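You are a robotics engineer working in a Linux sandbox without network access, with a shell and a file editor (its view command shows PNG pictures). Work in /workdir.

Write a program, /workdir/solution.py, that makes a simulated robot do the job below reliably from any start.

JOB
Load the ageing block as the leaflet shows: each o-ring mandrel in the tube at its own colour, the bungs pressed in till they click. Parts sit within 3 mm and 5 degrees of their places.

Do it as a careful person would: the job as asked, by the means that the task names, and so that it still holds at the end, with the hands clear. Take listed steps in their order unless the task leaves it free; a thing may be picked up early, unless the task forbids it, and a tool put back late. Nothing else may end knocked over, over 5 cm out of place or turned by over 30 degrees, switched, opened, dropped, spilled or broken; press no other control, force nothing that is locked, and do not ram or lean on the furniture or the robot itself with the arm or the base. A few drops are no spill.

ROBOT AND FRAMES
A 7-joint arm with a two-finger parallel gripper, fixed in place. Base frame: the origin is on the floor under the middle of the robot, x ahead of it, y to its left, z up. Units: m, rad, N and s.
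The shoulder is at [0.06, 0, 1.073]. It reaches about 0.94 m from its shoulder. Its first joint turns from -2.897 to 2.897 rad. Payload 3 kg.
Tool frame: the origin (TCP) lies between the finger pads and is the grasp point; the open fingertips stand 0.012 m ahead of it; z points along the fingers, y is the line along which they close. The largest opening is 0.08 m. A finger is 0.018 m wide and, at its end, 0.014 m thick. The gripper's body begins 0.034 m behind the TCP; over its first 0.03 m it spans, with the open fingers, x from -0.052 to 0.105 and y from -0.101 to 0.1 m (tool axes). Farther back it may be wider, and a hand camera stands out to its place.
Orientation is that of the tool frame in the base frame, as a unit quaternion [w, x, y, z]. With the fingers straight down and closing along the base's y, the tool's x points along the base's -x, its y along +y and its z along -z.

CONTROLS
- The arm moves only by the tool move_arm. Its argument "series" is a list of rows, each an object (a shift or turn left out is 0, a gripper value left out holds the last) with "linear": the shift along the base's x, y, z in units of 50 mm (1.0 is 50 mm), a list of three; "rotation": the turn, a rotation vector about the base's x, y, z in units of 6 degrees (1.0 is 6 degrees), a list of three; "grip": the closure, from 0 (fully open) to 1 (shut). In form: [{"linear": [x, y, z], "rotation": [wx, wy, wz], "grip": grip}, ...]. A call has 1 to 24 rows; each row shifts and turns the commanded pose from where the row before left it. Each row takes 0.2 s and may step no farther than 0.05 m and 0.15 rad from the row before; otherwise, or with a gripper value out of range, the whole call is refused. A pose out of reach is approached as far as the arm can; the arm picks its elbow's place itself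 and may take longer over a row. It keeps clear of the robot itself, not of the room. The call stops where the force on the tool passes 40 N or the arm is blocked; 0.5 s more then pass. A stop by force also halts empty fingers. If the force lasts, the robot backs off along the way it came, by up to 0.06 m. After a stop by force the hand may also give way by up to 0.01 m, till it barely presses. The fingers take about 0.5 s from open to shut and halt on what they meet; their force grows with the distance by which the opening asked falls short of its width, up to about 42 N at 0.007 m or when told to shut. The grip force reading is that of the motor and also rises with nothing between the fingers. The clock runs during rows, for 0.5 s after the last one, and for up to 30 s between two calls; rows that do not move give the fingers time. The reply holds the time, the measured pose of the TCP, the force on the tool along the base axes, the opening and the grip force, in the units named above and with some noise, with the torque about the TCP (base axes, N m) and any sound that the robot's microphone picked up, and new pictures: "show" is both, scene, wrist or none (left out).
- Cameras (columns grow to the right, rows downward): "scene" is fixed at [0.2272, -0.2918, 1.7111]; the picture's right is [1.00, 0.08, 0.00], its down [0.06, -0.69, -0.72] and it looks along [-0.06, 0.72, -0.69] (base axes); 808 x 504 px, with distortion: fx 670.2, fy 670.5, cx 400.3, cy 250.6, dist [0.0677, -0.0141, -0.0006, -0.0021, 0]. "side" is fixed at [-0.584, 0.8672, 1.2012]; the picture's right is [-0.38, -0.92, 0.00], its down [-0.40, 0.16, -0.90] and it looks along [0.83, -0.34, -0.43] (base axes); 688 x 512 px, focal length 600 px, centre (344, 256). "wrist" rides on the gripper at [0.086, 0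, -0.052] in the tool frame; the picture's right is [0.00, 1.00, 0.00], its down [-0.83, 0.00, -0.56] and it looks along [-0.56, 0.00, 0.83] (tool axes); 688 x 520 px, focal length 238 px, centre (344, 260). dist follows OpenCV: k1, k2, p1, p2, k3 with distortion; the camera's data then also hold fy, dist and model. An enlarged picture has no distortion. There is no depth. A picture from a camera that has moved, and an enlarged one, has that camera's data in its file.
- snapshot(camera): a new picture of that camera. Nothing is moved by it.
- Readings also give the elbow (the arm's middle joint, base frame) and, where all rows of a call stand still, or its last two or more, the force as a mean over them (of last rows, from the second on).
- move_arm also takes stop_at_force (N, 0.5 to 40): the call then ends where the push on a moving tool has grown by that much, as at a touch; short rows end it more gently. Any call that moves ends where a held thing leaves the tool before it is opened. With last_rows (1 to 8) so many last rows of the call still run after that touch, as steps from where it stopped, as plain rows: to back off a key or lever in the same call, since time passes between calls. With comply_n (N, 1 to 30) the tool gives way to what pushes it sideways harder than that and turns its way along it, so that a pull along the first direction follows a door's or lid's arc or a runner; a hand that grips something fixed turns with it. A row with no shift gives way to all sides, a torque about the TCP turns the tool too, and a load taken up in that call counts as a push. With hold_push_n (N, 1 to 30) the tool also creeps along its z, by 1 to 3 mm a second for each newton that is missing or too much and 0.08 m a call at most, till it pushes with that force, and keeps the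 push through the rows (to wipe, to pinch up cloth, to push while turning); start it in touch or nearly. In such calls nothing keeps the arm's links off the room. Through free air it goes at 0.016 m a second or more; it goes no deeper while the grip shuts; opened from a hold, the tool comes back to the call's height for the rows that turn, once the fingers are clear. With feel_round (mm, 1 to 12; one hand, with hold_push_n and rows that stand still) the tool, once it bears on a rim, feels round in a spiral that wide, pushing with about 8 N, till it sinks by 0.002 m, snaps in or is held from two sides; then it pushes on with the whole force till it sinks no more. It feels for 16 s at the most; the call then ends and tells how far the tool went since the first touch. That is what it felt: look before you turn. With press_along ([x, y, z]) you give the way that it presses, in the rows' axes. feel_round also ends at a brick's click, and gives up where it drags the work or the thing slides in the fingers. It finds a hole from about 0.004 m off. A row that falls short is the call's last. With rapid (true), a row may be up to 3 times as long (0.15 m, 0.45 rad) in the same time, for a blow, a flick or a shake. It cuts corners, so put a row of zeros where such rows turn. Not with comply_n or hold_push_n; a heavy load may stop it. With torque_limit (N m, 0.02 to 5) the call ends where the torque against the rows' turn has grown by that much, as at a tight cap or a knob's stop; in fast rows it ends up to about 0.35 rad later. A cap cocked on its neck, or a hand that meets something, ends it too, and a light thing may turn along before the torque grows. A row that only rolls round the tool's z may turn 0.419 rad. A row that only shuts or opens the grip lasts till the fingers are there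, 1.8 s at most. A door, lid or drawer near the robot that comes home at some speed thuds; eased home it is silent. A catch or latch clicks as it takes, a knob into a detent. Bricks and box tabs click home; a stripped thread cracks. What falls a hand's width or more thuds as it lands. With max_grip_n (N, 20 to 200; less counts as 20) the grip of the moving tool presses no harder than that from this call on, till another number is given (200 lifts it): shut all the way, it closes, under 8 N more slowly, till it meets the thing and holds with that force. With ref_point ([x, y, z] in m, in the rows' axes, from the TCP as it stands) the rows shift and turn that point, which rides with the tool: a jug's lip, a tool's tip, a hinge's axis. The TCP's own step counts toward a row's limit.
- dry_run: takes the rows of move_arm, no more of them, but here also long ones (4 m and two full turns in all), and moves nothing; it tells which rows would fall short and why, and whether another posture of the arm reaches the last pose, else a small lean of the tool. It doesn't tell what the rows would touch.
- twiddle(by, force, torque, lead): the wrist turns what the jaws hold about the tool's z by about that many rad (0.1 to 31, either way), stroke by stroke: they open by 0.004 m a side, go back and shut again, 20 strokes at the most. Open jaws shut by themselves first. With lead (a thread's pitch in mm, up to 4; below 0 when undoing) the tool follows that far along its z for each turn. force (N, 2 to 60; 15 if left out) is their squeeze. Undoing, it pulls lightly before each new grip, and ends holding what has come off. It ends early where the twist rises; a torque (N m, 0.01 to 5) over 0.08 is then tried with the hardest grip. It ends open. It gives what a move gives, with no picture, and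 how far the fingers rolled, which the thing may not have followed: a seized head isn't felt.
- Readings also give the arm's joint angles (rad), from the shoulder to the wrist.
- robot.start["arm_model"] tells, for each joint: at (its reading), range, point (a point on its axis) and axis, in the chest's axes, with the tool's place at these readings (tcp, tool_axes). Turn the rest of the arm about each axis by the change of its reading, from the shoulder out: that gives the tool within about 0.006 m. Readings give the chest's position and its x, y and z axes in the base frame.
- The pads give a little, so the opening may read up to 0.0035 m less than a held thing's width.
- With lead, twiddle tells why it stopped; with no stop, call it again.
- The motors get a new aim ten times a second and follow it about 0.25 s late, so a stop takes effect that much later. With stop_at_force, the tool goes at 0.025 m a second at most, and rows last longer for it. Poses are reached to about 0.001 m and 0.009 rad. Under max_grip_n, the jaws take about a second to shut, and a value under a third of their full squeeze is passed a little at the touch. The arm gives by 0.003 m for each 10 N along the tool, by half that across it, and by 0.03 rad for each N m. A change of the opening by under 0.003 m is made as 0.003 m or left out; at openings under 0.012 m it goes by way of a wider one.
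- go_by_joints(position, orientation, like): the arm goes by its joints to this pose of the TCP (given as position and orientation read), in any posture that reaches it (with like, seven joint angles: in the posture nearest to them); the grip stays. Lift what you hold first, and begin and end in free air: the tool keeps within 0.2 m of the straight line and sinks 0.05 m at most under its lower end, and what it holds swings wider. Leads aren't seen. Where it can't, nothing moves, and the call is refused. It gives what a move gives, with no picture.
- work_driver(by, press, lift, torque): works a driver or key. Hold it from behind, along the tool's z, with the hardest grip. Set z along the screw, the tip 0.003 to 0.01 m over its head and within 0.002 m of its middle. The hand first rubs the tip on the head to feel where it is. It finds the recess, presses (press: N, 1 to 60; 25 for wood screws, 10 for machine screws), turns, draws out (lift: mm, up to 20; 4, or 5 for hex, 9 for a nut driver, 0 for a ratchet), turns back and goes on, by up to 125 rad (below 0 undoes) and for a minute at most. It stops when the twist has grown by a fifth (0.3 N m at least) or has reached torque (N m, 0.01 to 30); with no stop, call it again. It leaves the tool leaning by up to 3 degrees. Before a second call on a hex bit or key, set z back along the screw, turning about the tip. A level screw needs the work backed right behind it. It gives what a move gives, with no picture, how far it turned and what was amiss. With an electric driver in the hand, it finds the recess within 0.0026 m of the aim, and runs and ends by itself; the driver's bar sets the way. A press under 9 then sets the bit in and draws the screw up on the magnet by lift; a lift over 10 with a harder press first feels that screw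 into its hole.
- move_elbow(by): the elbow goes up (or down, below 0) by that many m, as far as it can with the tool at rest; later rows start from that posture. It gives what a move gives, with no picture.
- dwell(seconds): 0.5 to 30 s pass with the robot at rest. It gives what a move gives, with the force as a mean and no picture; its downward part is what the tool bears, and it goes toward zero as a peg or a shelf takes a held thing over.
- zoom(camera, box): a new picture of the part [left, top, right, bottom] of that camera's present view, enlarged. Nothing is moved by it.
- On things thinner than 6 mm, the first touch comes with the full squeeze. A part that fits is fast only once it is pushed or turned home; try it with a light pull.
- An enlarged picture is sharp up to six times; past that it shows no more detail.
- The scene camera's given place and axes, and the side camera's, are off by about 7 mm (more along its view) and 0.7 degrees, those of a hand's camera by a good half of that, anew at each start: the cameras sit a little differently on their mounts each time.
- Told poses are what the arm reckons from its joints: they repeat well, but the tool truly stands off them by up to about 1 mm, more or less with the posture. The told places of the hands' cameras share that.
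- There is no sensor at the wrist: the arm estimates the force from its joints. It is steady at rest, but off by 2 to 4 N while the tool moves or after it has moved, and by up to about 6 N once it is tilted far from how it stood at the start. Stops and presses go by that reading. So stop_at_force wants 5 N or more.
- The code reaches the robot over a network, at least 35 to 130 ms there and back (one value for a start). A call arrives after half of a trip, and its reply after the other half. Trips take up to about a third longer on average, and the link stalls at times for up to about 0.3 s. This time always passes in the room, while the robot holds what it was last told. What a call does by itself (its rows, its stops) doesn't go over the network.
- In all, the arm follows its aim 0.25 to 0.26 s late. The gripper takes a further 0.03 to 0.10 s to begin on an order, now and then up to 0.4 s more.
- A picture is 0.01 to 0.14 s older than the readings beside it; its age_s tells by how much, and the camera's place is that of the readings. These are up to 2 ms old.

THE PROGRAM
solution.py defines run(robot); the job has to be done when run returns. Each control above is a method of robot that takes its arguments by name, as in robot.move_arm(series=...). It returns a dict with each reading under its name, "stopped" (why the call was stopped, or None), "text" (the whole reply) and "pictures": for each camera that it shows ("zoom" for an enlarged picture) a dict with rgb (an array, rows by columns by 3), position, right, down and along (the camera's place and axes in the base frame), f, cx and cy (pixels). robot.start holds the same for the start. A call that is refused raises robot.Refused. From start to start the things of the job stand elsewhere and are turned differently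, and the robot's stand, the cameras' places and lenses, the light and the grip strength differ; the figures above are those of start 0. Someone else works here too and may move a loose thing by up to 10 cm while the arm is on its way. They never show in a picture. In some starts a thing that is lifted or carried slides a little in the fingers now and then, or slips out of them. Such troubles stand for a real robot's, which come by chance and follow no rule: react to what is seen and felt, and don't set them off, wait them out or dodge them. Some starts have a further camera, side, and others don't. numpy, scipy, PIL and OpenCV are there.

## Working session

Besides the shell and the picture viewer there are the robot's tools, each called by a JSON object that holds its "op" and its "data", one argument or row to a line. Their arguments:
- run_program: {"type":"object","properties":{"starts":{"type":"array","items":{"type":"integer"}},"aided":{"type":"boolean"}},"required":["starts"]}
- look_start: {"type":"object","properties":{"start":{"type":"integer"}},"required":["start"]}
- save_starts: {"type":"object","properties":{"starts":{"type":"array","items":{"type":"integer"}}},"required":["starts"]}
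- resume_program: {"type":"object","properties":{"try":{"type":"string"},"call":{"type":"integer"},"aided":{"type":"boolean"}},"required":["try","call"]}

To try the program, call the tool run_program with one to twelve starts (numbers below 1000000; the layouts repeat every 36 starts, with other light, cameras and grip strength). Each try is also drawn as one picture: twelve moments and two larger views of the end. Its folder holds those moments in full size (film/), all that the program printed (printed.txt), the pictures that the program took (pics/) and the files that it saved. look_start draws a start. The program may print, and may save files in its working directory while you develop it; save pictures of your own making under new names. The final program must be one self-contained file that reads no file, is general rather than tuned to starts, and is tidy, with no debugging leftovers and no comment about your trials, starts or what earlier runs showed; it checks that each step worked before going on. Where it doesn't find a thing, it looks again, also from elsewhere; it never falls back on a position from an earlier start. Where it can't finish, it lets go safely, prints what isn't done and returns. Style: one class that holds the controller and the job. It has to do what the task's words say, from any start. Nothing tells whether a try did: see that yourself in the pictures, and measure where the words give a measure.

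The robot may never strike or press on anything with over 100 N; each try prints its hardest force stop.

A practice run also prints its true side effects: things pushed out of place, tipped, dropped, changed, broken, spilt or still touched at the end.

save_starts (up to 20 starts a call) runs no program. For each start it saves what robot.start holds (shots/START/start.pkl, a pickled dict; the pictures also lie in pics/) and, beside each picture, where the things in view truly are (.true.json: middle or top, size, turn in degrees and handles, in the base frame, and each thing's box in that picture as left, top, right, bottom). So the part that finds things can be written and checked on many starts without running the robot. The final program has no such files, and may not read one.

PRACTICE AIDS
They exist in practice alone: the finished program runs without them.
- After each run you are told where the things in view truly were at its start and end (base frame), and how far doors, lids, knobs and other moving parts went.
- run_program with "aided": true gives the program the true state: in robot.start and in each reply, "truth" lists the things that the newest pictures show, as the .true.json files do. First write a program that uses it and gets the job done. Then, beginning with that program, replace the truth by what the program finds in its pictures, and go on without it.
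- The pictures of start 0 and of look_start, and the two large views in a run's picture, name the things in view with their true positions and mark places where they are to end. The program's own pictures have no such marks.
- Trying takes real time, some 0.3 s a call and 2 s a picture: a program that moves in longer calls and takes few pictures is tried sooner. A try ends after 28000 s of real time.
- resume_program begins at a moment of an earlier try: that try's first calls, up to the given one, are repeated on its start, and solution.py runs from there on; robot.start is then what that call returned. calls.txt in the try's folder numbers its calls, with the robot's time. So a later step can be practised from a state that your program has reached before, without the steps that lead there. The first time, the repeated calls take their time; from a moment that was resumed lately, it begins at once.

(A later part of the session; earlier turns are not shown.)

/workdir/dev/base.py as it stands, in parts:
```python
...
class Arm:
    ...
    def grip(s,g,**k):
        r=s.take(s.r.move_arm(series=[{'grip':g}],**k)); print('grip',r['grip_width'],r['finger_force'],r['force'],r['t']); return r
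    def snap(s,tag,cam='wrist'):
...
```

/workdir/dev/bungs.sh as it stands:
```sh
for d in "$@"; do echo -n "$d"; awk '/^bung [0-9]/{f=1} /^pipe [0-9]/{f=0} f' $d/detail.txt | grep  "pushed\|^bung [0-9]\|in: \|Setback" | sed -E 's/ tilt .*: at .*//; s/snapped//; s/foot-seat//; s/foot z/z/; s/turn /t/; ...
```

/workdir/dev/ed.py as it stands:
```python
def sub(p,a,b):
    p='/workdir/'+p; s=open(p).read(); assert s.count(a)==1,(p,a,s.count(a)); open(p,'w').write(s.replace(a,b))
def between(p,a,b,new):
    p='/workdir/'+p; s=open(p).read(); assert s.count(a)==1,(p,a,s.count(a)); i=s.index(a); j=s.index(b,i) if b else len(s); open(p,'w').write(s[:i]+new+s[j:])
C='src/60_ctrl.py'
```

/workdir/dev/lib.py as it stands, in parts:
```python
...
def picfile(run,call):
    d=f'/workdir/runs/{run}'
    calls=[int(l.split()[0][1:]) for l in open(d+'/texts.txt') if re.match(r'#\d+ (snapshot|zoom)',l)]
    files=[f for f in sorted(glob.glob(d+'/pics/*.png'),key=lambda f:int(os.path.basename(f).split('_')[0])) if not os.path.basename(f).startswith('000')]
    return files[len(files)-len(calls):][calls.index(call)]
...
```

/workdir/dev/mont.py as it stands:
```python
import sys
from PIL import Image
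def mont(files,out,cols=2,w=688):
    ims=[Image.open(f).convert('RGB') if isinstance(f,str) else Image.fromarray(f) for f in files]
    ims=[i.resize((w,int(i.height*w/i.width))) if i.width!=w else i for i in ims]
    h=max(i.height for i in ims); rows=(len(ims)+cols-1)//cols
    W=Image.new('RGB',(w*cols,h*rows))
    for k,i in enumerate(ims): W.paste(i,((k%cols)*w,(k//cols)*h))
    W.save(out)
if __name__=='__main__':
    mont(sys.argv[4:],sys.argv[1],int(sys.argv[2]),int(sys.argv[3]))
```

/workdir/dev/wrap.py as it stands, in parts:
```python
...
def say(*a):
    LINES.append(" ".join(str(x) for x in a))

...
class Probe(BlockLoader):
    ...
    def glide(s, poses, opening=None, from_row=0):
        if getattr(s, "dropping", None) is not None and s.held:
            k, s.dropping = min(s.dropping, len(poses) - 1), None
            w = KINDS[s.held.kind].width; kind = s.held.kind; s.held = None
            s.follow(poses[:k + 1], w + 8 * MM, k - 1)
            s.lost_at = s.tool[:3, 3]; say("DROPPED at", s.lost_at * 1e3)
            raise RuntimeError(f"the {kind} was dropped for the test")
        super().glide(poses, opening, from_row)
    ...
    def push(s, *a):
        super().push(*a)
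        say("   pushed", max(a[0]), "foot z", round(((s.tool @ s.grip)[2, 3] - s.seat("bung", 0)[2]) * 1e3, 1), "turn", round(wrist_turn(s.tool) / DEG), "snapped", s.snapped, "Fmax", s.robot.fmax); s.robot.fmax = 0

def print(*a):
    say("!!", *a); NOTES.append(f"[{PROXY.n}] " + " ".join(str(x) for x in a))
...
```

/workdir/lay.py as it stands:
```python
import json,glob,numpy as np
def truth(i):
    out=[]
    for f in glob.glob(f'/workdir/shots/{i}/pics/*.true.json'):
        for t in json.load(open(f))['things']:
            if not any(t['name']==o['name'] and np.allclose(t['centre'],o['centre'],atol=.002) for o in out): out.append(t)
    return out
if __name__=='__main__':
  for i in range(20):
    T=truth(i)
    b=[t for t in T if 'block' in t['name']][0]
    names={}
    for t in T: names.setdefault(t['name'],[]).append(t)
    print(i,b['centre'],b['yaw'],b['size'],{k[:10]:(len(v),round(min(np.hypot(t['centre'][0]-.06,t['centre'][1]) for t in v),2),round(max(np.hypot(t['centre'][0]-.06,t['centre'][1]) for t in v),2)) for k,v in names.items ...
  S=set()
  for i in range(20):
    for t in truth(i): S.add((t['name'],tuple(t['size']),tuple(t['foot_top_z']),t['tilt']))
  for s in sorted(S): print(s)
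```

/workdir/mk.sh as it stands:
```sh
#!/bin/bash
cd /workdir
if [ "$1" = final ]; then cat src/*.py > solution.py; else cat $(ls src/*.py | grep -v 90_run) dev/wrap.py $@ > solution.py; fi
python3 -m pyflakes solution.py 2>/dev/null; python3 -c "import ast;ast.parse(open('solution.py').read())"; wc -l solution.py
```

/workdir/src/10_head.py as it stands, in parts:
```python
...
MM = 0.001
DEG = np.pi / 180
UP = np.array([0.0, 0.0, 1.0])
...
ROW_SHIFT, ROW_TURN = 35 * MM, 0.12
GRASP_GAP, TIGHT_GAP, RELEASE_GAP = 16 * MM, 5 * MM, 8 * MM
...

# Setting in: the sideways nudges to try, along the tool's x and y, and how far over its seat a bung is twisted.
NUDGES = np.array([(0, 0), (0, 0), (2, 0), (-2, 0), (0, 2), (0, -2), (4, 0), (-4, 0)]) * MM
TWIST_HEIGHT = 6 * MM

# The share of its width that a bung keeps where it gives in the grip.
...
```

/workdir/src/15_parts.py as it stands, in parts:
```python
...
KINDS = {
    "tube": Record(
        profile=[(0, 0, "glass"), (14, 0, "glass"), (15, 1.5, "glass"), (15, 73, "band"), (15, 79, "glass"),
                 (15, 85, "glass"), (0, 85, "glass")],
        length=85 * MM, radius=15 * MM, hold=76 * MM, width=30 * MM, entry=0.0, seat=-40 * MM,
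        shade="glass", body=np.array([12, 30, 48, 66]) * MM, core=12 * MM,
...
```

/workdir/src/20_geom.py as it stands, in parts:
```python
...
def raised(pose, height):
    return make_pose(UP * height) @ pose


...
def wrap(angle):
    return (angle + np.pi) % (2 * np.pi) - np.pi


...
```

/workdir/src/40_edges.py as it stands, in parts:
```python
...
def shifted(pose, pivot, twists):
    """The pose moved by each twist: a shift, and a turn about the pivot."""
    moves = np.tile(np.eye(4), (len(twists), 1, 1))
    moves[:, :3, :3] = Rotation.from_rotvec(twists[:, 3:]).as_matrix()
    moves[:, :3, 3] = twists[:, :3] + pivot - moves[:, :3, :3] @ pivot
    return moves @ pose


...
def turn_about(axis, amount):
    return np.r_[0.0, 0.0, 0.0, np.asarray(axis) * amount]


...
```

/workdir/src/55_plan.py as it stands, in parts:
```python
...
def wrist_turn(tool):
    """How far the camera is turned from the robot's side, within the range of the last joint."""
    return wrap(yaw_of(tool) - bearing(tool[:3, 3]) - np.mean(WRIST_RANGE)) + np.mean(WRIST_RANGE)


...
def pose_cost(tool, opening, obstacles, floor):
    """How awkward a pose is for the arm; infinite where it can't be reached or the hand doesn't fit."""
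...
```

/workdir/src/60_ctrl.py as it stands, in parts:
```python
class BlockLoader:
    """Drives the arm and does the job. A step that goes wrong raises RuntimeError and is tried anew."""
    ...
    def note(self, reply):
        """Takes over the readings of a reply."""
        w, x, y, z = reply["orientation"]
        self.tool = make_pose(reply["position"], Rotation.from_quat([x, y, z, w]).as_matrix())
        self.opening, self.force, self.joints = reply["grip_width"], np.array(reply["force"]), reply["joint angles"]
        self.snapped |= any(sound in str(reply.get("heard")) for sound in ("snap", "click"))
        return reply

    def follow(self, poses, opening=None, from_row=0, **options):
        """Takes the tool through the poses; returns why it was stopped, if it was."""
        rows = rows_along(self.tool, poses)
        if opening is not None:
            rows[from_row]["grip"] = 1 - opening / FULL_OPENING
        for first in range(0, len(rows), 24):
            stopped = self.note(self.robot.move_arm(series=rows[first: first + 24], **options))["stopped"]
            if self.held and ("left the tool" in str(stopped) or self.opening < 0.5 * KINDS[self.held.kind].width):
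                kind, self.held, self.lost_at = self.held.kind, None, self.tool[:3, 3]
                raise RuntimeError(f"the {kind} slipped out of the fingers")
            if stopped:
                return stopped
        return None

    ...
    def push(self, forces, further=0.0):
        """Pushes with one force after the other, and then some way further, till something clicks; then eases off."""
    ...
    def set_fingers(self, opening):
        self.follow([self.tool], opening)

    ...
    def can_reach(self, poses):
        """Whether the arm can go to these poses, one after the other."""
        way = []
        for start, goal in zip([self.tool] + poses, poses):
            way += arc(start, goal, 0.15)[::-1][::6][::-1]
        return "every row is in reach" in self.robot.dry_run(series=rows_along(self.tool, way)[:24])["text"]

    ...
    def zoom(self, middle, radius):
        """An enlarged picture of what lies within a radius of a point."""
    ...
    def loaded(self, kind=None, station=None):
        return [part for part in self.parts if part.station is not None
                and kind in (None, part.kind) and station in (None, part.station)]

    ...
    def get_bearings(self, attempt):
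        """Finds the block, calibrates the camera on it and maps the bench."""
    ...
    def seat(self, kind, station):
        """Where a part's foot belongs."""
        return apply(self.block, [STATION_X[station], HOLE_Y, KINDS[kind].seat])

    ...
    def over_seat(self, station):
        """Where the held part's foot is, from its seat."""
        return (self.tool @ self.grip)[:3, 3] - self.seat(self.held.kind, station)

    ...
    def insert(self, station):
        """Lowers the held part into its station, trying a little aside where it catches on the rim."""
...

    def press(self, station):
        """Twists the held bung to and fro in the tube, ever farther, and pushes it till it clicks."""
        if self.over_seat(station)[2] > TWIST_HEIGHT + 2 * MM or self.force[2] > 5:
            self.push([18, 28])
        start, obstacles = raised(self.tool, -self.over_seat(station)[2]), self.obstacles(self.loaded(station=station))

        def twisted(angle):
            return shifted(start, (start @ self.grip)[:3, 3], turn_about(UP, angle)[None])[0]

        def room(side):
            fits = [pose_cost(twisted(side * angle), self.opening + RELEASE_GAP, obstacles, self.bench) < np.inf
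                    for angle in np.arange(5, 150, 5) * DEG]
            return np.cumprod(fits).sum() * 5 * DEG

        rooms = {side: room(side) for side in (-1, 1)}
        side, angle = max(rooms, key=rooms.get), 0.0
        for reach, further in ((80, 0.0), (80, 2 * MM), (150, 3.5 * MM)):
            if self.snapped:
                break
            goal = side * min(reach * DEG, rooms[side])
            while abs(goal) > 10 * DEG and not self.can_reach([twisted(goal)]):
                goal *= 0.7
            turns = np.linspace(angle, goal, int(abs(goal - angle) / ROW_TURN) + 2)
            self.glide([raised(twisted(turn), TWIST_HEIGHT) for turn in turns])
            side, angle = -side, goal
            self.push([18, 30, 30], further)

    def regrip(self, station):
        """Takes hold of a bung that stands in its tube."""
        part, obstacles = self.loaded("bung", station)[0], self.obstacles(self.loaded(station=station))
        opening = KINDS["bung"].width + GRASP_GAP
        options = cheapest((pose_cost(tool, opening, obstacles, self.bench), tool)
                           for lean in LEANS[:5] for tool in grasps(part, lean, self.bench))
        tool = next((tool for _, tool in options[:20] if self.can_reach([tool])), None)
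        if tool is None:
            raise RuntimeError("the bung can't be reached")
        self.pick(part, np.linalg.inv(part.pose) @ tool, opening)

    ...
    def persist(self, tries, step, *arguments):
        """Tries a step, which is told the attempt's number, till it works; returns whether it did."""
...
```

```bash
cd /workdir && awk '/^bung 1/{f=1} f{print; n++} n>34{exit}' runs/029_start46/detail.txt | grep -v held | cut -c1-130; sed -n '/^#24[0-9] /,/^#285 /p' runs/029_start46/texts.txt | grep -v "^row\|dry_run\|every row" | sed -E "s/joint angles=\[[^]]*\]//; s/move_arm //; s/finger_force/ff/; s/grip_width/w/; s/\| mean force=[^|]*//; s/, 'comply_n.*-1\]//; s/'series': //; s/position=//; s/t=[0-9.]* //; s/stopped=stopped[^|]*//" | cut -c1-130; python3 - <<'EOF'
import sys; sys.path.insert(0,'/workdir/dev')
from lib import *
ims=[cv2.resize(cv2.imread(picfile('029_start46',c)),(500,500)) for c in (285,288,293)]
cv2.imwrite('/tmp/a.png',np.hstack(ims))
EOF
```

```text
bung 1 tilt 0 call 224 t 312.9: at [ 89. 426. 730.] turn 4 lean 0 hold [ 0.  0. 22.] open 49 plan s 0.3
   bung#227 0.88 dfoot [ 1.1 -0.8 -0.1] dtop [ 1.1 -0.8 -0.1]
   bung#233 0.76 dfoot [-0.   0.3  0. ] dtop [-0.   0.3  0. ]
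   block#238 0.96 d [-0.4 -0.1  0. ]
   tube#239 0.54 dfoot [ 0.  -0.7  0. ] dtop [ 0.  -0.7  0. ]
   pushed 8 foot z 10.4 turn 28 snapped False Fmax 8.0
   in: turn 28 foot-seat [ 0.6 -0.9  9.8] w 0.032
   pushed 28 foot z 3.9 turn 28 snapped False Fmax 25.4
   pushed 30 foot z 3.6 turn 108 snapped False Fmax 30.2
   pushed 30 foot z 9.3 turn -52 snapped False Fmax 35.4
   pushed 30 foot z 3.6 turn 173 snapped False Fmax 36.3
   bung#285 0.40 dfoot [-0.2  0.2  0. ] dtop [-0.2  0.2  0. ]
   not seated bung 1
!! Setback: the bung isn't seen in its place.
   block#288 0.96 d [-0.1  0.   0. ]
   bung#289 0.58 dfoot [-0.8 -2.6  1.8] dtop [-0.8 -2.6  1.8]
   bung#293 0.50 dfoot [ 0.8 -1.  -0. ] dtop [ 0.8 -1.  -0. ]
!! Setback: the bung isn't where it was.
   block#295 0.96 d [0.2 0.  0. ]
   bung#296 0.58 dfoot [-0.8 -2.6  1.8] dtop [-0.8 -2.6  1.8]
   bung#300 0.49 dfoot [ 0.3 -1.  -0. ] dtop [ 0.3 -1.  -0. ]
!! Setback: the bung isn't where it was.
   block#302 0.96 d [ 0.2 -0.1  0. ]
   bung#303 0.58 dfoot [-0.8 -2.6  1.7] dtop [-0.8 -2.6  1.7]
   bung#307 0.50 dfoot [ 0.2 -0.9  0. ] dtop [ 0.2 -0.9  0. ]
!! Setback: the bung isn't where it was.
#240 {5} | [0.1442, 0.6504, 0.8597] | force=[-0.2, 0.9, 0.7] | w=0.0316 | ff=37.3 | 
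#241 zoom {'camera': 'wrist', 'box': [269, 260, 426, 417]} 3.31 times; it has an f, cx and cy of its own=
#242 {3} | [0.1438, 0.6491, 0.8565] | force=[-0.4, 1.1, 0.6] | w=0.032 | ff=37.1 | 
#243 {3} | [0.1443, 0.6504, 0.8564] | force=[-0.3, 1.7, 0.4] | w=0.032 | ff=37.0 | 
#244 {3} | [0.1445, 0.649, 0.8578] | force=[0.7, 0.7, 0.4] | w=0.032 | ff=36.5 | 
#245 {5, 'stop_at_force': 8} | | [0.1445, 0.6502, 0.8506] | force=[-0.1, 2.0, 1.4] | w=0.032 | ff=36.8 |  | stopped in row 5=the f
#246 {6, 'hold_push_n': 8} | [0.1448, 0.6502, 0.8501] | force=[0.1, 0.3, 8.0] | w=0.032 | ff=37.0 | 
#247 {6, 'hold_push_n': 5} | [0.1446, 0.6499, 0.8501] | force=[0.0, 0.7, 4.7] | w=0.032 | ff=36.9 | 
#248 {3} | [0.1446, 0.6498, 0.8503] | force=[0.3, 0.4, 1.9] | w=0.032 | ff=36.4 | 
#249 {3} | [0.1444, 0.6499, 0.8586] | force=[0.3, 1.1, -0.1] | w=0.032 | ff=36.6 | 
#250 {3} | [0.1444, 0.6499, 0.8594] | force=[0.4, 1.0, -0.2] | w=0.032 | ff=36.4 | 
#251 zoom {'camera': 'wrist', 'box': [269, 261, 425, 418]} 3.31 times; it has an f, cx and cy of its own=
#252 {3} | [0.1444, 0.65, 0.8569] | force=[-0.1, 0.0, 1.5] | w=0.032 | ff=36.7 | 
#253 {5, 'stop_at_force': 8} | [0.1446, 0.6498, 0.8497] | force=[0.3, 1.5, 7.9] | w=0.032 | ff=37.2 | 
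#254 {6, 'hold_push_n': 18} | [0.1445, 0.651, 0.8478] | force=[0.3, 0.2, 15.3] | w=0.032 | ff=36.7 | 
#255 {6, 'hold_push_n': 28} | [0.1436, 0.6538, 0.8419] | force=[-0.6, 1.8, 25.4] | w=0.0316 | ff=37.3 | 
#256 {6, 'hold_push_n': 5} | [0.1432, 0.6532, 0.8423] | force=[-0.5, 2.1, 5.5] | w=0.0312 | ff=37.4 | 
#257 {3} | [0.1428, 0.6526, 0.8438] | force=[-0.7, 2.3, 4.5] | w=0.0312 | ff=37.2 | 
#259 {15} | [0.142, 0.6515, 0.8451] | force=[-1.5, -0.7, 5.9] | w=0.0312 | ff=36.8 | 
#260 {6, 'hold_push_n': 18} | [0.1417, 0.6519, 0.8446] | force=[-1.4, -0.8, 17.1] | w=0.0312 | ff=37.4 | 
#261 {6, 'hold_push_n': 30} | [0.1415, 0.6516, 0.8435] | force=[-1.5, -2.1, 28.6] | w=0.0312 | ff=37.3 | 
#262 {6, 'hold_push_n': 30} | [0.1409, 0.6512, 0.8428] | force=[-2.8, -0.9, 30.2] | w=0.0312 | ff=37.3 | 
#263 {6, 'hold_push_n': 5} | [0.1405, 0.6486, 0.8432] | force=[-0.9, 2.6, 4.7] | w=0.0312 | ff=37.1 | 
#264 {3} | [0.1405, 0.6489, 0.8435] | force=[-0.1, 1.3, 2.1] | w=0.0312 | ff=36.9 | 
#266 {24} | [0.1448, 0.6522, 0.8471] | force=[3.7, -0.4, 6.1] | w=0.03 | ff=37.3 | 
#267 {3} | [0.145, 0.6522, 0.8471] | force=[3.7, -0.4, 5.0] | w=0.03 | ff=36.7 | 
#268 {6, 'hold_push_n': 18} | [0.1472, 0.6538, 0.847] | force=[2.8, 1.1, 17.5] | w=0.03 | ff=36.9 | 
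#269 {6, 'hold_push_n': 30} | [0.1482, 0.6538, 0.8467] | force=[0.8, 0.5, 29.5] | w=0.03 | ff=37.1 | 
#270 {6, 'hold_push_n': 30} | [0.1484, 0.6538, 0.8467] | force=[-0.3, 0.3, 28.9] | w=0.03 | ff=36.8 | 
#271 {5} | [0.1483, 0.6537, 0.8465] | force=[0.1, -2.1, 35.4] | w=0.03 | ff=37.2 | 
#272 {6, 'hold_push_n': 5} | [0.1478, 0.6516, 0.8479] | force=[-0.1, 2.2, 5.9] | w=0.03 | ff=36.8 | 
#273 {3} | [0.1482, 0.6516, 0.8492] | force=[0.8, 2.6, 4.6] | w=0.03 | ff=36.7 | 
#275 {24} | [0.1417, 0.6513, 0.8462] | force=[-0.1, 0.2, 6.0] | w=0.03 | ff=36.9 | 
#276 {12} | [0.1425, 0.6514, 0.8458] | force=[2.5, -1.9, 7.2] | w=0.03 | ff=37.3 | 
#277 {6, 'hold_push_n': 18} | [0.1428, 0.6506, 0.8454] | force=[1.7, -0.8, 16.1] | w=0.03 | ff=36.9 | 
#278 {6, 'hold_push_n': 30} | [0.1431, 0.6505, 0.8437] | force=[-0.2, -1.7, 29.1] | w=0.03 | ff=36.5 | 
#279 {6, 'hold_push_n': 30} | [0.1429, 0.65, 0.8433] | force=[0.6, -1.5, 27.6] | w=0.03 | ff=37.6 | 
#280 {6} | [0.1429, 0.6496, 0.8428] | force=[0.2, -4.2, 36.3] | w=0.03 | ff=37.0 | 
#281 {6, 'hold_push_n': 5} | [0.1425, 0.6469, 0.8432] | force=[-0.1, 1.1, 6.2] | w=0.03 | ff=37.2 | 
#282 {3} | [0.1433, 0.6464, 0.8435] | force=[0.1, 0.8, 2.5] | w=0.03 | ff=36.9 | 
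#283 {1} | [0.143, 0.6461, 0.8424] | force=[0.3, 0.0, -1.1] | w=0.0413 | ff=0.1 | 
#284 {6} | [0.1432, 0.646, 0.8876] | force=[-0.5, 1.5, 0.9] | w=0.0413 | ff=0.1 | 
#285 zoom {'camera': 'wrist', 'box': [271, 195, 420, 344]} 3.49 times; it has an f, cx and cy of its own=
```

View /tmp/a.png

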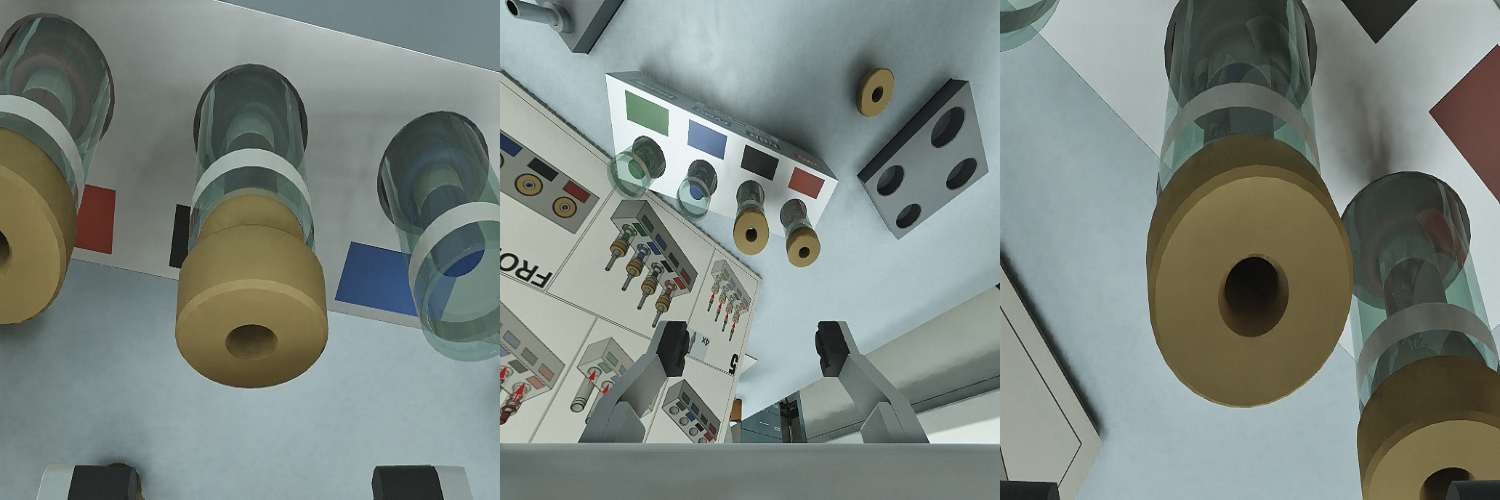

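```bash
cd /workdir && cat > solution.py <<'EOF'
import numpy as np
def run(robot):
    def tell(r): print(r["t"], r["position"], r["force"], r["grip_width"], r.get("heard"), r["stopped"], "|", r["text"].split("\n")[-1][:300] if "chest" not in r["text"].split("\n")[-1] else "")
    tell(robot.move_arm(series=[{}]))
    r = robot.move_arm(series=[{}] * 4, hold_push_n=10, feel_round=3, press_along=[0, 0, -1]); tell(r)
    print([l for l in r["text"].split("\n") if not l.startswith(("t:", "pos", "ori", "force", "mom", "grip", "fing", "joint", "elbow", "chest"))])
    tell(robot.move_arm(series=[{}]))
    robot.zoom(camera="wrist", box=[269, 261, 425, 418])
    for n in (18, 25):
        tell(robot.move_arm(series=[{}] * 6, hold_push_n=n, press_along=[0, 0, -1]))
    robot.zoom(camera="wrist", box=[269, 261, 425, 418])
EOF
```

```text
(no output)
```

{"op": "resume_program", "data": {
  "try": "029_start46",
  "call": 253
}}

```text
start 46: the program ran to its end; ended at 371 s after 7 calls; force stops 0; side effects: ab bung3 is still touched; picture: runs/030_start46/film.png
truly, at the start (base frame, m): ageing block middle [0.166, 0.63, 0.757], turned -25.0 degrees; ageing tube middle [-0.205, 0.72, 0.772], turned -78.0 degrees; ageing tube middle [-0.184, 0.616, 0.772], turned 54.0 degrees; ageing tube middle [0.009, 0.726, 0.772], turned 153.0 degrees; ageing tube middle [-0.043, 0.673, 0.776], turned 42.0 degrees; o-ring mandrel middle [0.331, 0.413, 0.762], turned 10.0 degrees; o-ring mandrel middle [0.202, 0.377, 0.762], turned -81.0 degrees; o-ring mandrel middle [0.321, 0.35, 0.762], turned 21.0 degrees; o-ring mandrel middle [0.308, 0.294, 0.762], turned 56.0 degrees; vent pipe middle [0.256, 0.494, 0.766], turned 22.0 degrees; vent pipe middle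 [0.273, 0.452, 0.766], turned 22.0 degrees; vent pipe middle [0.298, 0.512, 0.766], turned 22.0 degrees; vent pipe middle [0.316, 0.469, 0.766], turned 22.0 degrees; bored bung middle [0.001, 0.593, 0.742], turned -78.0 degrees; bored bung middle [0.027, 0.477, 0.742], turned -10.0 degrees; bored bung middle [0.085, 0.525, 0.742], turned 178.0 degrees
truly, at the end (base frame, m): ageing block middle [0.166, 0.63, 0.757], turned -25.0 degrees; ageing tube middle [0.248, 0.602, 0.787], turned -78.0 degrees; ageing tube middle [0.144, 0.651, 0.787], turned 79.0 degrees; ageing tube middle [0.197, 0.626, 0.787], turned 173.0 degrees; ageing tube middle [0.093, 0.674, 0.787], turned 28.0 degrees; o-ring mandrel middle [0.092, 0.674, 0.781], turned 57.0 degrees; o-ring mandrel middle [0.144, 0.652, 0.781], turned -34.0 degrees; o-ring mandrel middle [0.196, 0.625, 0.781], turned 41.0 degrees; o-ring mandrel middle [0.248, 0.601, 0.781], turned 76.0 degrees; vent pipe middle [0.256, 0.494, 0.766], turned 22.0 degrees; vent pipe middle [0.273, 0.452, 0.766], turned 22.0 degrees; vent pipe middle [0.298, 0.512, 0.766], turned 22.0 degrees; vent pipe middle [0.316, 0.469, 0.766], turned 22.0 degrees; bored bung middle [0.001, 0.593, 0.742], turned -78.0 degrees; bored bung middle [0.027, 0.477, 0.742], turned -10.0 degrees; bored bung middle [0.093, 0.674, 0.83], turned 118.0 degrees
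349.9 [0.1448, 0.6498, 0.8498] [0.2, 1.4, 7.7] 0.032 None None | 
366.6 [0.1435, 0.6509, 0.8444] [0.6, -0.3, 8.6] 0.0316 None None | 
['mean force: [1.21, 1.4, 8.29]', 'the tool went since the first touch: [-0.0011, 0.001, -0.0053]']
367.4 [0.1435, 0.6509, 0.8444] [0.6, -0.5, 9.2] 0.0316 None None | 
369.2 [0.144, 0.6514, 0.8442] [0.6, -2.1, 17.1] 0.0316 None None | 
371.0 [0.1438, 0.6519, 0.8376] [0.6, -0.5, 19.4] 0.0316 snap None | heard: snap
```

```bash
cd /workdir && cat > dev/x_bung.py <<'EOF'


def _press(s, station):
    def tell(tag, r): say("   pushed", tag, "foot z", round(s.over_seat(station)[2] * 1e3, 1), "turn", round(wrist_turn(s.tool) / DEG), "snapped", s.snapped, "Fmax", round(s.force[2]), s.over_seat(station)[:2] * 1e3, r["t"])
    if s.over_seat(station)[2] > 7.5 * MM:
        tell("feel", s.note(s.robot.move_arm(series=[{}] * 4, hold_push_n=10, feel_round=3, press_along=[0, 0, -1])))
    for n in (14, 22, 29):
        if not s.snapped:
            tell(n, s.note(s.robot.move_arm(series=[{}] * 6, hold_push_n=n, comply_n=2, press_along=[0, 0, -1])))
    s.push([5])
    if not s.snapped:
        BlockLoader.press(s, station)
Probe.press = _press

def EXPERIMENT(job):
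    job.get_bearings(0)
    for kind, station in itertools.product(("tube", "bung"), range(4)):
        job.persist(3, job.load, kind, station)
EOF
./mk.sh dev/x_bung.py
```

```text
1980 solution.py
```

{"op": "run_program", "data": {
  "starts": [46,80,81,82],
  "aided": true
}}

```text
start 46: the program ran to its end; ended at 370 s after 233 calls; force stops 0; side effects: none; picture: runs/031_start46/film.png
truly, at the start (base frame, m): ageing block middle [0.166, 0.63, 0.757], turned -25.0 degrees; ageing tube middle [-0.205, 0.72, 0.772], turned -78.0 degrees; ageing tube middle [-0.184, 0.616, 0.772], turned 54.0 degrees; ageing tube middle [0.009, 0.726, 0.772], turned 153.0 degrees; ageing tube middle [-0.043, 0.673, 0.776], turned 42.0 degrees; o-ring mandrel middle [0.331, 0.413, 0.762], turned 10.0 degrees; o-ring mandrel middle [0.202, 0.377, 0.762], turned -81.0 degrees; o-ring mandrel middle [0.321, 0.35, 0.762], turned 21.0 degrees; o-ring mandrel middle [0.308, 0.294, 0.762], turned 56.0 degrees; vent pipe middle [0.256, 0.494, 0.766], turned 22.0 degrees; vent pipe middle [0.273, 0.452, 0.766], turned 22.0 degrees; vent pipe middle [0.298, 0.512, 0.766], turned 22.0 degrees; vent pipe middle [0.316, 0.469, 0.766], turned 22.0 degrees; bored bung middle [0.001, 0.593, 0.742], turned -78.0 degrees; bored bung middle [0.027, 0.477, 0.742], turned -10.0 degrees; bored bung middle [0.085, 0.525, 0.742], turned 178.0 degrees
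truly, at the end (base frame, m): ageing block middle [0.166, 0.63, 0.757], turned -25.0 degrees; ageing tube middle [0.248, 0.602, 0.787], turned -63.0 degrees; ageing tube middle [0.145, 0.65, 0.787], turned 79.0 degrees; ageing tube middle [0.196, 0.626, 0.787], turned 169.0 degrees; ageing tube middle [0.093, 0.675, 0.787], turned 17.0 degrees; o-ring mandrel middle [0.331, 0.413, 0.762], turned 10.0 degrees; o-ring mandrel middle [0.202, 0.377, 0.762], turned -81.0 degrees; o-ring mandrel middle [0.321, 0.35, 0.762], turned 21.0 degrees; o-ring mandrel middle [0.308, 0.294, 0.762], turned 56.0 degrees; vent pipe middle [0.256, 0.494, 0.766], turned 22.0 degrees; vent pipe middle [0.273, 0.452, 0.766], turned 22.0 degrees; vent pipe middle [0.298, 0.512, 0.766], turned 22.0 degrees; vent pipe middle [0.316, 0.469, 0.766], turned 22.0 degrees; bored bung middle [0.248, 0.602, 0.83], turned 27.0 degrees; bored bung middle [0.145, 0.65, 0.83], turned 79.0 degrees; bored bung middle [0.093, 0.675, 0.83], turned -163.0 degrees

loaded 8 clicked 4 calls 233 real 526

start 80: the program ran to its end; ended at 345 s after 231 calls; force stops 0; side effects: none; picture: runs/031_start80/film.png
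truly, at the start (base frame, m): ageing block middle [0.687, 0.324, 0.757], turned -119.0 degrees; ageing tube middle [0.517, 0.533, 0.772], turned -43.0 degrees; ageing tube middle [0.485, 0.605, 0.772], turned -101.0 degrees; ageing tube middle [0.573, 0.659, 0.772], turned -94.0 degrees; ageing tube middle [0.683, 0.505, 0.776], turned -3.0 degrees; o-ring mandrel middle [0.743, 0.069, 0.762], turned -94.0 degrees; o-ring mandrel middle [0.523, 0.07, 0.762], turned 132.0 degrees; o-ring mandrel middle [0.743, 0.01, 0.762], turned 11.0 degrees; o-ring mandrel middle [0.559, 0.019, 0.762], turned 108.0 degrees; vent pipe middle [0.572, 0.173, 0.766], turned 0.0 degrees; vent pipe middle [0.572, 0.127, 0.766], turned 0.0 degrees; vent pipe middle [0.618, 0.173, 0.766], turned 0.0 degrees; vent pipe middle [0.618, 0.127, 0.766], turned 0.0 degrees; bored bung middle [0.474, 0.42, 0.742], turned 80.0 degrees; bored bung middle [0.538, 0.449, 0.742], turned -19.0 degrees; bored bung middle [0.533, 0.287, 0.742], turned -72.0 degrees
truly, at the end (base frame, m): ageing block middle [0.687, 0.324, 0.757], turned -119.0 degrees; ageing tube middle [0.736, 0.393, 0.787], turned -102.0 degrees; ageing tube middle [0.708, 0.344, 0.787], turned -148.0 degrees; ageing tube middle [0.652, 0.244, 0.787], turned -103.0 degrees; ageing tube middle [0.68, 0.295, 0.787], turned 32.0 degrees; o-ring mandrel middle [0.743, 0.069, 0.762], turned -94.0 degrees; o-ring mandrel middle [0.523, 0.07, 0.762], turned 132.0 degrees; o-ring mandrel middle [0.743, 0.01, 0.762], turned 11.0 degrees; o-ring mandrel middle [0.559, 0.019, 0.762], turned 108.0 degrees; vent pipe middle [0.572, 0.173, 0.766], turned 0.0 degrees; vent pipe middle [0.572, 0.127, 0.766], turned 0.0 degrees; vent pipe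 middle [0.618, 0.173, 0.766], turned 0.0 degrees; vent pipe middle [0.618, 0.127, 0.766], turned 0.0 degrees; bored bung middle [0.68, 0.295, 0.83], turned 122.0 degrees; bored bung middle [0.708, 0.344, 0.83], turned -58.0 degrees; bored bung middle [0.736, 0.393, 0.83], turned -102.0 degrees

loaded 8 clicked 4 calls 231 real 503

start 81: the program ran to its end; ended at 524 s after 329 calls; force stops 0; side effects: none; picture: runs/031_start81/film.png
truly, at the start (base frame, m): ageing block middle [0.632, 0.249, 0.757], turned -118.0 degrees; ageing tube middle [0.458, 0.514, 0.772], turned -28.0 degrees; ageing tube middle [0.494, 0.346, 0.772], turned -132.0 degrees; ageing tube middle [0.645, 0.642, 0.772], turned -14.0 degrees; ageing tube middle [0.591, 0.432, 0.776], turned 6.0 degrees; o-ring mandrel middle [0.466, -0.03, 0.762], turned 66.0 degrees; o-ring mandrel middle [0.422, 0.066, 0.762], turned -81.0 degrees; o-ring mandrel middle [0.527, -0.056, 0.762], turned 127.0 degrees; o-ring mandrel middle [0.476, -0.119, 0.762], turned -165.0 degrees; vent pipe middle [0.592, 0.066, 0.766], turned -13.0 degrees; vent pipe middle [0.582, 0.022, 0.766], turned -13.0 degrees; vent pipe middle [0.637, 0.056, 0.766], turned -13.0 degrees; vent pipe middle [0.627, 0.011, 0.766], turned -13.0 degrees; bored bung middle [0.499, 0.26, 0.742], turned 150.0 degrees; bored bung middle [0.433, 0.32, 0.742], turned 170.0 degrees; bored bung middle [0.51, 0.094, 0.742], turned -1.0 degrees
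truly, at the end (base frame, m): ageing block middle [0.63, 0.249, 0.757], turned -117.0 degrees; ageing tube middle [0.625, 0.219, 0.787], turned -13.0 degrees; ageing tube middle [0.651, 0.27, 0.787], turned 3.0 degrees; ageing tube middle [0.599, 0.168, 0.787], turned -13.0 degrees; ageing tube middle [0.677, 0.321, 0.787], turned -131.0 degrees; o-ring mandrel middle [0.466, -0.03, 0.762], turned 66.0 degrees; o-ring mandrel middle [0.422, 0.066, 0.762], turned -81.0 degrees; o-ring mandrel middle [0.527, -0.056, 0.762], turned 127.0 degrees; o-ring mandrel middle [0.476, -0.119, 0.762], turned -165.0 degrees; vent pipe middle [0.592, 0.066, 0.766], turned -13.0 degrees; vent pipe middle [0.582, 0.022, 0.766], turned -13.0 degrees; vent pipe middle [0.637, 0.056, 0.766], turned -13.0 degrees; vent pipe middle [0.627, 0.011, 0.766], turned -13.0 degrees; bored bung middle [0.625, 0.219, 0.83], turned -103.0 degrees; bored bung middle [0.677, 0.321, 0.83], turned 49.0 degrees; bored bung middle [0.599, 0.168, 0.83], turned 77.0 degrees
[59] Setback: the tube slipped out of the fingers.
[243] Setback: the bung didn't click.
loaded 8 clicked 4 calls 329 real 793

start 82: the program ran to its end; ended at 406 s after 269 calls; force stops 0; side effects: none; picture: runs/031_start82/film.png
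truly, at the start (base frame, m): ageing block middle [0.166, 0.63, 0.757], turned -25.0 degrees; ageing tube middle [-0.205, 0.72, 0.772], turned -78.0 degrees; ageing tube middle [-0.184, 0.616, 0.772], turned 54.0 degrees; ageing tube middle [0.009, 0.726, 0.772], turned 153.0 degrees; ageing tube middle [-0.043, 0.673, 0.776], turned 42.0 degrees; o-ring mandrel middle [0.331, 0.413, 0.762], turned 10.0 degrees; o-ring mandrel middle [0.202, 0.377, 0.762], turned -81.0 degrees; o-ring mandrel middle [0.321, 0.35, 0.762], turned 21.0 degrees; o-ring mandrel middle [0.308, 0.294, 0.762], turned 56.0 degrees; vent pipe middle [0.256, 0.494, 0.766], turned 22.0 degrees; vent pipe middle [0.273, 0.452, 0.766], turned 22.0 degrees; vent pipe middle [0.298, 0.512, 0.766], turned 22.0 degrees; vent pipe middle [0.316, 0.469, 0.766], turned 22.0 degrees; bored bung middle [0.001, 0.593, 0.742], turned -78.0 degrees; bored bung middle [0.027, 0.477, 0.742], turned -10.0 degrees; bored bung middle [0.085, 0.525, 0.742], turned 178.0 degrees
truly, at the end (base frame, m): ageing block middle [0.167, 0.629, 0.757], turned -25.0 degrees; ageing tube middle [0.248, 0.6, 0.787], turned -58.0 degrees; ageing tube middle [0.144, 0.649, 0.787], turned 77.0 degrees; ageing tube middle [0.196, 0.625, 0.787], turned -110.0 degrees; ageing tube middle [0.093, 0.673, 0.787], turned 28.0 degrees; o-ring mandrel middle [0.331, 0.413, 0.762], turned 10.0 degrees; o-ring mandrel middle [0.202, 0.377, 0.762], turned -81.0 degrees; o-ring mandrel middle [0.321, 0.35, 0.762], turned 21.0 degrees; o-ring mandrel middle [0.308, 0.294, 0.762], turned 56.0 degrees; vent pipe middle [0.256, 0.494, 0.766], turned 22.0 degrees; vent pipe middle [0.273, 0.452, 0.766], turned 22.0 degrees; vent pipe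 middle [0.298, 0.512, 0.766], turned 22.0 degrees; vent pipe middle [0.316, 0.469, 0.766], turned 22.0 degrees; bored bung middle [0.248, 0.6, 0.83], turned 32.0 degrees; bored bung middle [0.144, 0.649, 0.83], turned 77.0 degrees; bored bung middle [0.093, 0.673, 0.83], turned 118.0 degrees
[36] Setback: the tube slipped out of the fingers.
loaded 8 clicked 4 calls 269 real 571
```

```bash
cd /workdir && sed -i 's/cut -c1-420/cut -c1-600/' dev/bungs.sh; bash dev/bungs.sh runs/031_*
```

```text
runs/031_start46
bung 0; in: t23 [0.6 0.6 9.2] w324; pfeel z 4.5 t22 - F7 [ 0.9 -0.8] 224.1; p14 z 4.1 t23 - F14 [ 0.8 -0.2] 225.8; p22 z -0.8 t23 SNAP F20 [0.5 0.2] 227.6; p5 z -0.3 t23 SNAP F20.1;
bung 1; in: t27 [-0.3 0.2 5.8] w316; p14 z -0.1 t28 - F14 [-0.3 0.8] 256.1; p22 z -0.2 t28 - F21 [-0.5 1. ] 257.9; p29 z -3.4 t28 - F26 [-0.2 1.4] 259.6; p5 z -2.3 t28 - F26.4; p30 z -3.1 t108 SNAP F12.4;
bung 2; in: t32 [ 0.4 -0.1 8.6] w32; pfeel z 4.0 t31 - F5 [ 0.6 -0.8] 316.4; p14 z 3.5 t32 - F13 [ 0.2 -0.4] 318.1; p22 z -1.5 t32 SNAP F21 [0.1 0.1] 319.9; p5 z -1.1 t32 SNAP F20.7;
bung 3; in: t37 [-0.4 0.2 5.9] w3; p14 z -0.3 t37 - F13 [0.6 1. ] 348.5; p22 z -0.3 t37 - F21 [0.5 1.1] 350.2; p29 z -0.4 t37 - F28 [0.5 1. ] 352.0; p5 z 0.0 t37 - F28.5; p30 z -3.3 t117 SNAP F29.7;

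runs/031_start80
bung 0; in: t-20 [0.5 0. 8.9] w309; pfeel z 5.9 t-20 - F0 [1.4 3.2] 206.2; p14 z 5.5 t-20 - F13 [1.9 2. ] 208.0; p22 z -0.5 t-20 SNAP F16 [1.9 1.7] 209.8; p5 z -0.6 t-20 SNAP F15.5;
bung 1; in: t-18 [0.1 0.6 8.9] w299; pfeel z 5.0 t-18 - F0 [-0.5 -2.1] 245.6; p14 z 4.0 t-18 - F12 [-0. -1.] 247.3; p22 z -0.5 t-18 SNAP F21 [ 0.2 -0.6] 249.1; p5 z -0.4 t-18 SNAP F20.9;
bung 2; in: t-5 [-0.5 -0.5 5.5] w299; p14 z -0.4 t-5 - F14 [1.3 0.3] 278.0; p22 z -0.5 t-5 - F22 [1.6 0.5] 279.8; p29 z -0.6 t-5 - F27 [1.8 0.6] 281.5; p5 z 0.2 t-5 - F26.7; p30 z -0.2 t75 SNAP F26.3;
bung 3; in: t-3 [-0.7 -0.1 5.4] w299; p14 z -0.5 t-3 - F12 [1.1 0.1] 323.6; p22 z -0.5 t-3 - F22 [ 1.7 -0.4] 325.4; p29 z -0.7 t-3 - F26 [ 1.6 -0.3] 327.2; p5 z 0.2 t-3 - F26.5; p30 z -1.0 t77 SNAP F28.8;

runs/031_start81
bung 0; in: t-17 [-0.2 -0.2 9.1] w317; pfeel z 5.3 t-17 - F0 [-4.2 -1.4] 266.8; p14 z 4.9 t-17 - F14 [-2.2 -0.2] 268.6; p22 z 4.7 t-17 - F21 [-1.3 0. ] 270.4; p29 z 2.9 t-17 - F28 [-0.8 0.7] 272.2; p5 z 3.5 t-17 - F27.6; p30 z 2.4 t63 - F30.1; p30 z -2.9 t-97 SNAP F29.3;
bung 1; in: t-4 [ 0. -0. 7.9] w302; pfeel z 5.5 t-3 - F6 [2.6 1.5] 348.6; p14 z 5.3 t-4 - F14 [3.1 1.7] 350.4; p22 z 4.7 t-4 - F21 [3.6 1.4] 352.2; p29 z 4.5 t-4 - F27 [3.6 0.9] 354.0; p5 z 5.3 t-4 - F27.0; p30 z 5.1 t76 - F30.0; p30 z 5.6 t-84 - F32.6; p30 z 5.2 t141 - F36.4;!! Setback: the bung didn't click.; p14 z 5.2 t-4 - F13 [0.3 1.9] 426.6; p22 z 2.5 t-4 - F22 [0.8 1.2] 428.4; p29 z -3.0 t-4 SNAP F29 [0.9 0.9] 430.2; p5 z -2.9 t-4 SNAP F28.8;
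bung 2; in: t-1 [-0.2 -0.7 6.1] w31; p14 z -0.1 t-1 - F12 [ 1.1 -0.3] 459.4; p22 z -0.5 t-1 - F20 [1.6 0. ] 461.2; p29 z -1.9 t-1 - F27 [ 1.8 -0.1] 463.0; p5 z -1.4 t-1 - F27.1; p30 z -1.6 t79 SNAP F16.6;
bung 3; in: t2 [-0.9 -0.7 5.7] w313; p14 z 0.5 t2 - F14 [ 0.9 -0.7] 502.2; p22 z 0.4 t2 - F21 [ 1. -0.8] 504.0; p29 z 0.3 t3 - F29 [ 1.2 -0.9] 505.8; p5 z 0.5 t3 - F28.7; p30 z -2.0 t82 SNAP F26.4;[59] Setback: the tube slipped out of the fingers.;[243] Setback: the bung didn't click.;

runs/031_start82
bung 0; in: t-57 [-0.9 0.8 8.9] w321; pfeel z 5.6 t-58 - F1 [ 0.8 -1.8] 254.3; p14 z 4.8 t-58 - F13 [-0.3 -0.6] 256.0; p22 z 0.2 t-57 SNAP F22 [ 0.2 -0.4] 257.8; p5 z 0.7 t-58 SNAP F21.8;
bung 1; in: t27 [0.5 0.8 5.9] w3; p14 z -0.1 t27 - F14 [0.3 1.6] 285.3; p22 z -0.1 t27 - F23 [0.1 1.9] 287.1; p29 z -0.1 t27 - F29 [0.1 1.8] 288.8; p5 z 0.5 t27 - F28.7; p30 z -0.4 t107 SNAP F28.6;
bung 2; in: t32 [-0. 0.6 9.3] w317; pfeel z 5.6 t33 - F0 [ 2.6 -1.9] 339.6; p14 z 5.0 t32 - F14 [1.9 0.2] 341.3; p22 z 4.7 t32 - F22 [1.4 0.6] 343.1; p29 z 2.6 t32 - F26 [0.8 1.1] 344.8; p5 z 2.9 t33 - F26.5; p30 z -2.3 t113 SNAP F30.3;
bung 3; in: t38 [ 0.5 -0.5 5.8] w3; p14 z 1.3 t38 - F12 [ 0.8 -0.2] 387.1; p22 z 1.2 t38 - F21 [0.9 0. ] 388.8; p29 z 1.1 t38 - F28 [ 0.8 -0.3] 390.6; p5 z 1.5 t38 - F28.5; p30 z 1.4 t117 SNAP F18.7;[36] Setback: the tube slipped out of the fingers.;
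```

```bash
cd /workdir && python3 - <<'EOF'
import sys; sys.path.insert(0,'/workdir/dev')
from ed import *
between(C,'    def press(self, station):','    def regrip','''    def press(self, station):
        """Twists the held bung in the tube's mouth and pushes it, with a new grip each time, till it clicks."""
        start, obstacles = raised(self.tool, -self.over_seat(station)[2]), self.obstacles(self.loaded(station=station))
        opening = KINDS["bung"].width + RELEASE_GAP

        def twisted(angle, height=0.0):
            return raised(shifted(start, (start @ self.grip)[:3, 3], turn_about(UP, angle)[None])[0], height)

        def room(side):
            fits = [pose_cost(twisted(side * angle), opening, obstacles, self.bench) < np.inf
                    for angle in np.arange(5 * DEG, TWIST + 1 * DEG, 5 * DEG)]
            angle = side * np.cumprod(fits).sum() * 5 * DEG
            while abs(angle) > 10 * DEG and not self.can_reach([twisted(angle)]):
                angle *= 0.7
            return angle

        def turn(begin, end, height):
            self.glide([twisted(angle, height) for angle in np.linspace(begin, end, int(abs(end - begin) / ROW_TURN) + 2)])

        back, forth = sorted((room(-1), room(1)), key=abs)
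        back = np.clip(back, forth - TWIST, forth + TWIST)
        for count, (forces, further) in enumerate(PUSHES):
            if self.snapped:
                return
            if count:
                self.set_fingers(opening)
                turn(forth, back, self.over_seat(station)[2])
                self.set_fingers(0.0)
            turn(back if count else 0.0, forth, TWIST_HEIGHT)
            self.push(forces, further)

''')
sub('src/10_head.py','''# Setting in: the sideways nudges to try, along the tool's x and y, and how far over its seat a bung is twisted.
NUDGES = np.array([(0, 0), (0, 0), (2, 0), (-2, 0), (0, 2), (0, -2), (4, 0), (-4, 0)]) * MM
TWIST_HEIGHT = 6 * MM
''','''# The sideways nudges to try in setting a part in, along the tool's x and y.
NUDGES = np.array([(0, 0), (0, 0), (2, 0), (-2, 0), (0, 2), (0, -2), (4, 0), (-4, 0)]) * MM

# How far a bung is twisted, and how high over its seat; then the forces of each push, and how far it goes on after them.
TWIST, TWIST_HEIGHT = 85 * DEG, 6 * MM
PUSHES = (((16, 25), 0.0), ((16, 25, 30), 0.0), ((16, 25, 30), 2 * MM), ((16, 25, 30), 3.5 * MM))
''')
sub('dev/wrap.py','''        super().push(*a)
''','''        say("   pushed: from", round(((s.tool @ s.grip)[2, 3] - s.seat("bung", 0)[2]) * 1e3, 1), s.force.round())
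        super().push(*a)
''')
EOF
cat > dev/x_bung.py <<'EOF'


def EXPERIMENT(job):
    job.get_bearings(0)
    for kind, station in itertools.product(("tube", "bung"), range(4)):
        job.persist(3, job.load, kind, station)
EOF
./mk.sh dev/x_bung.py
```

```text
1976 solution.py
```

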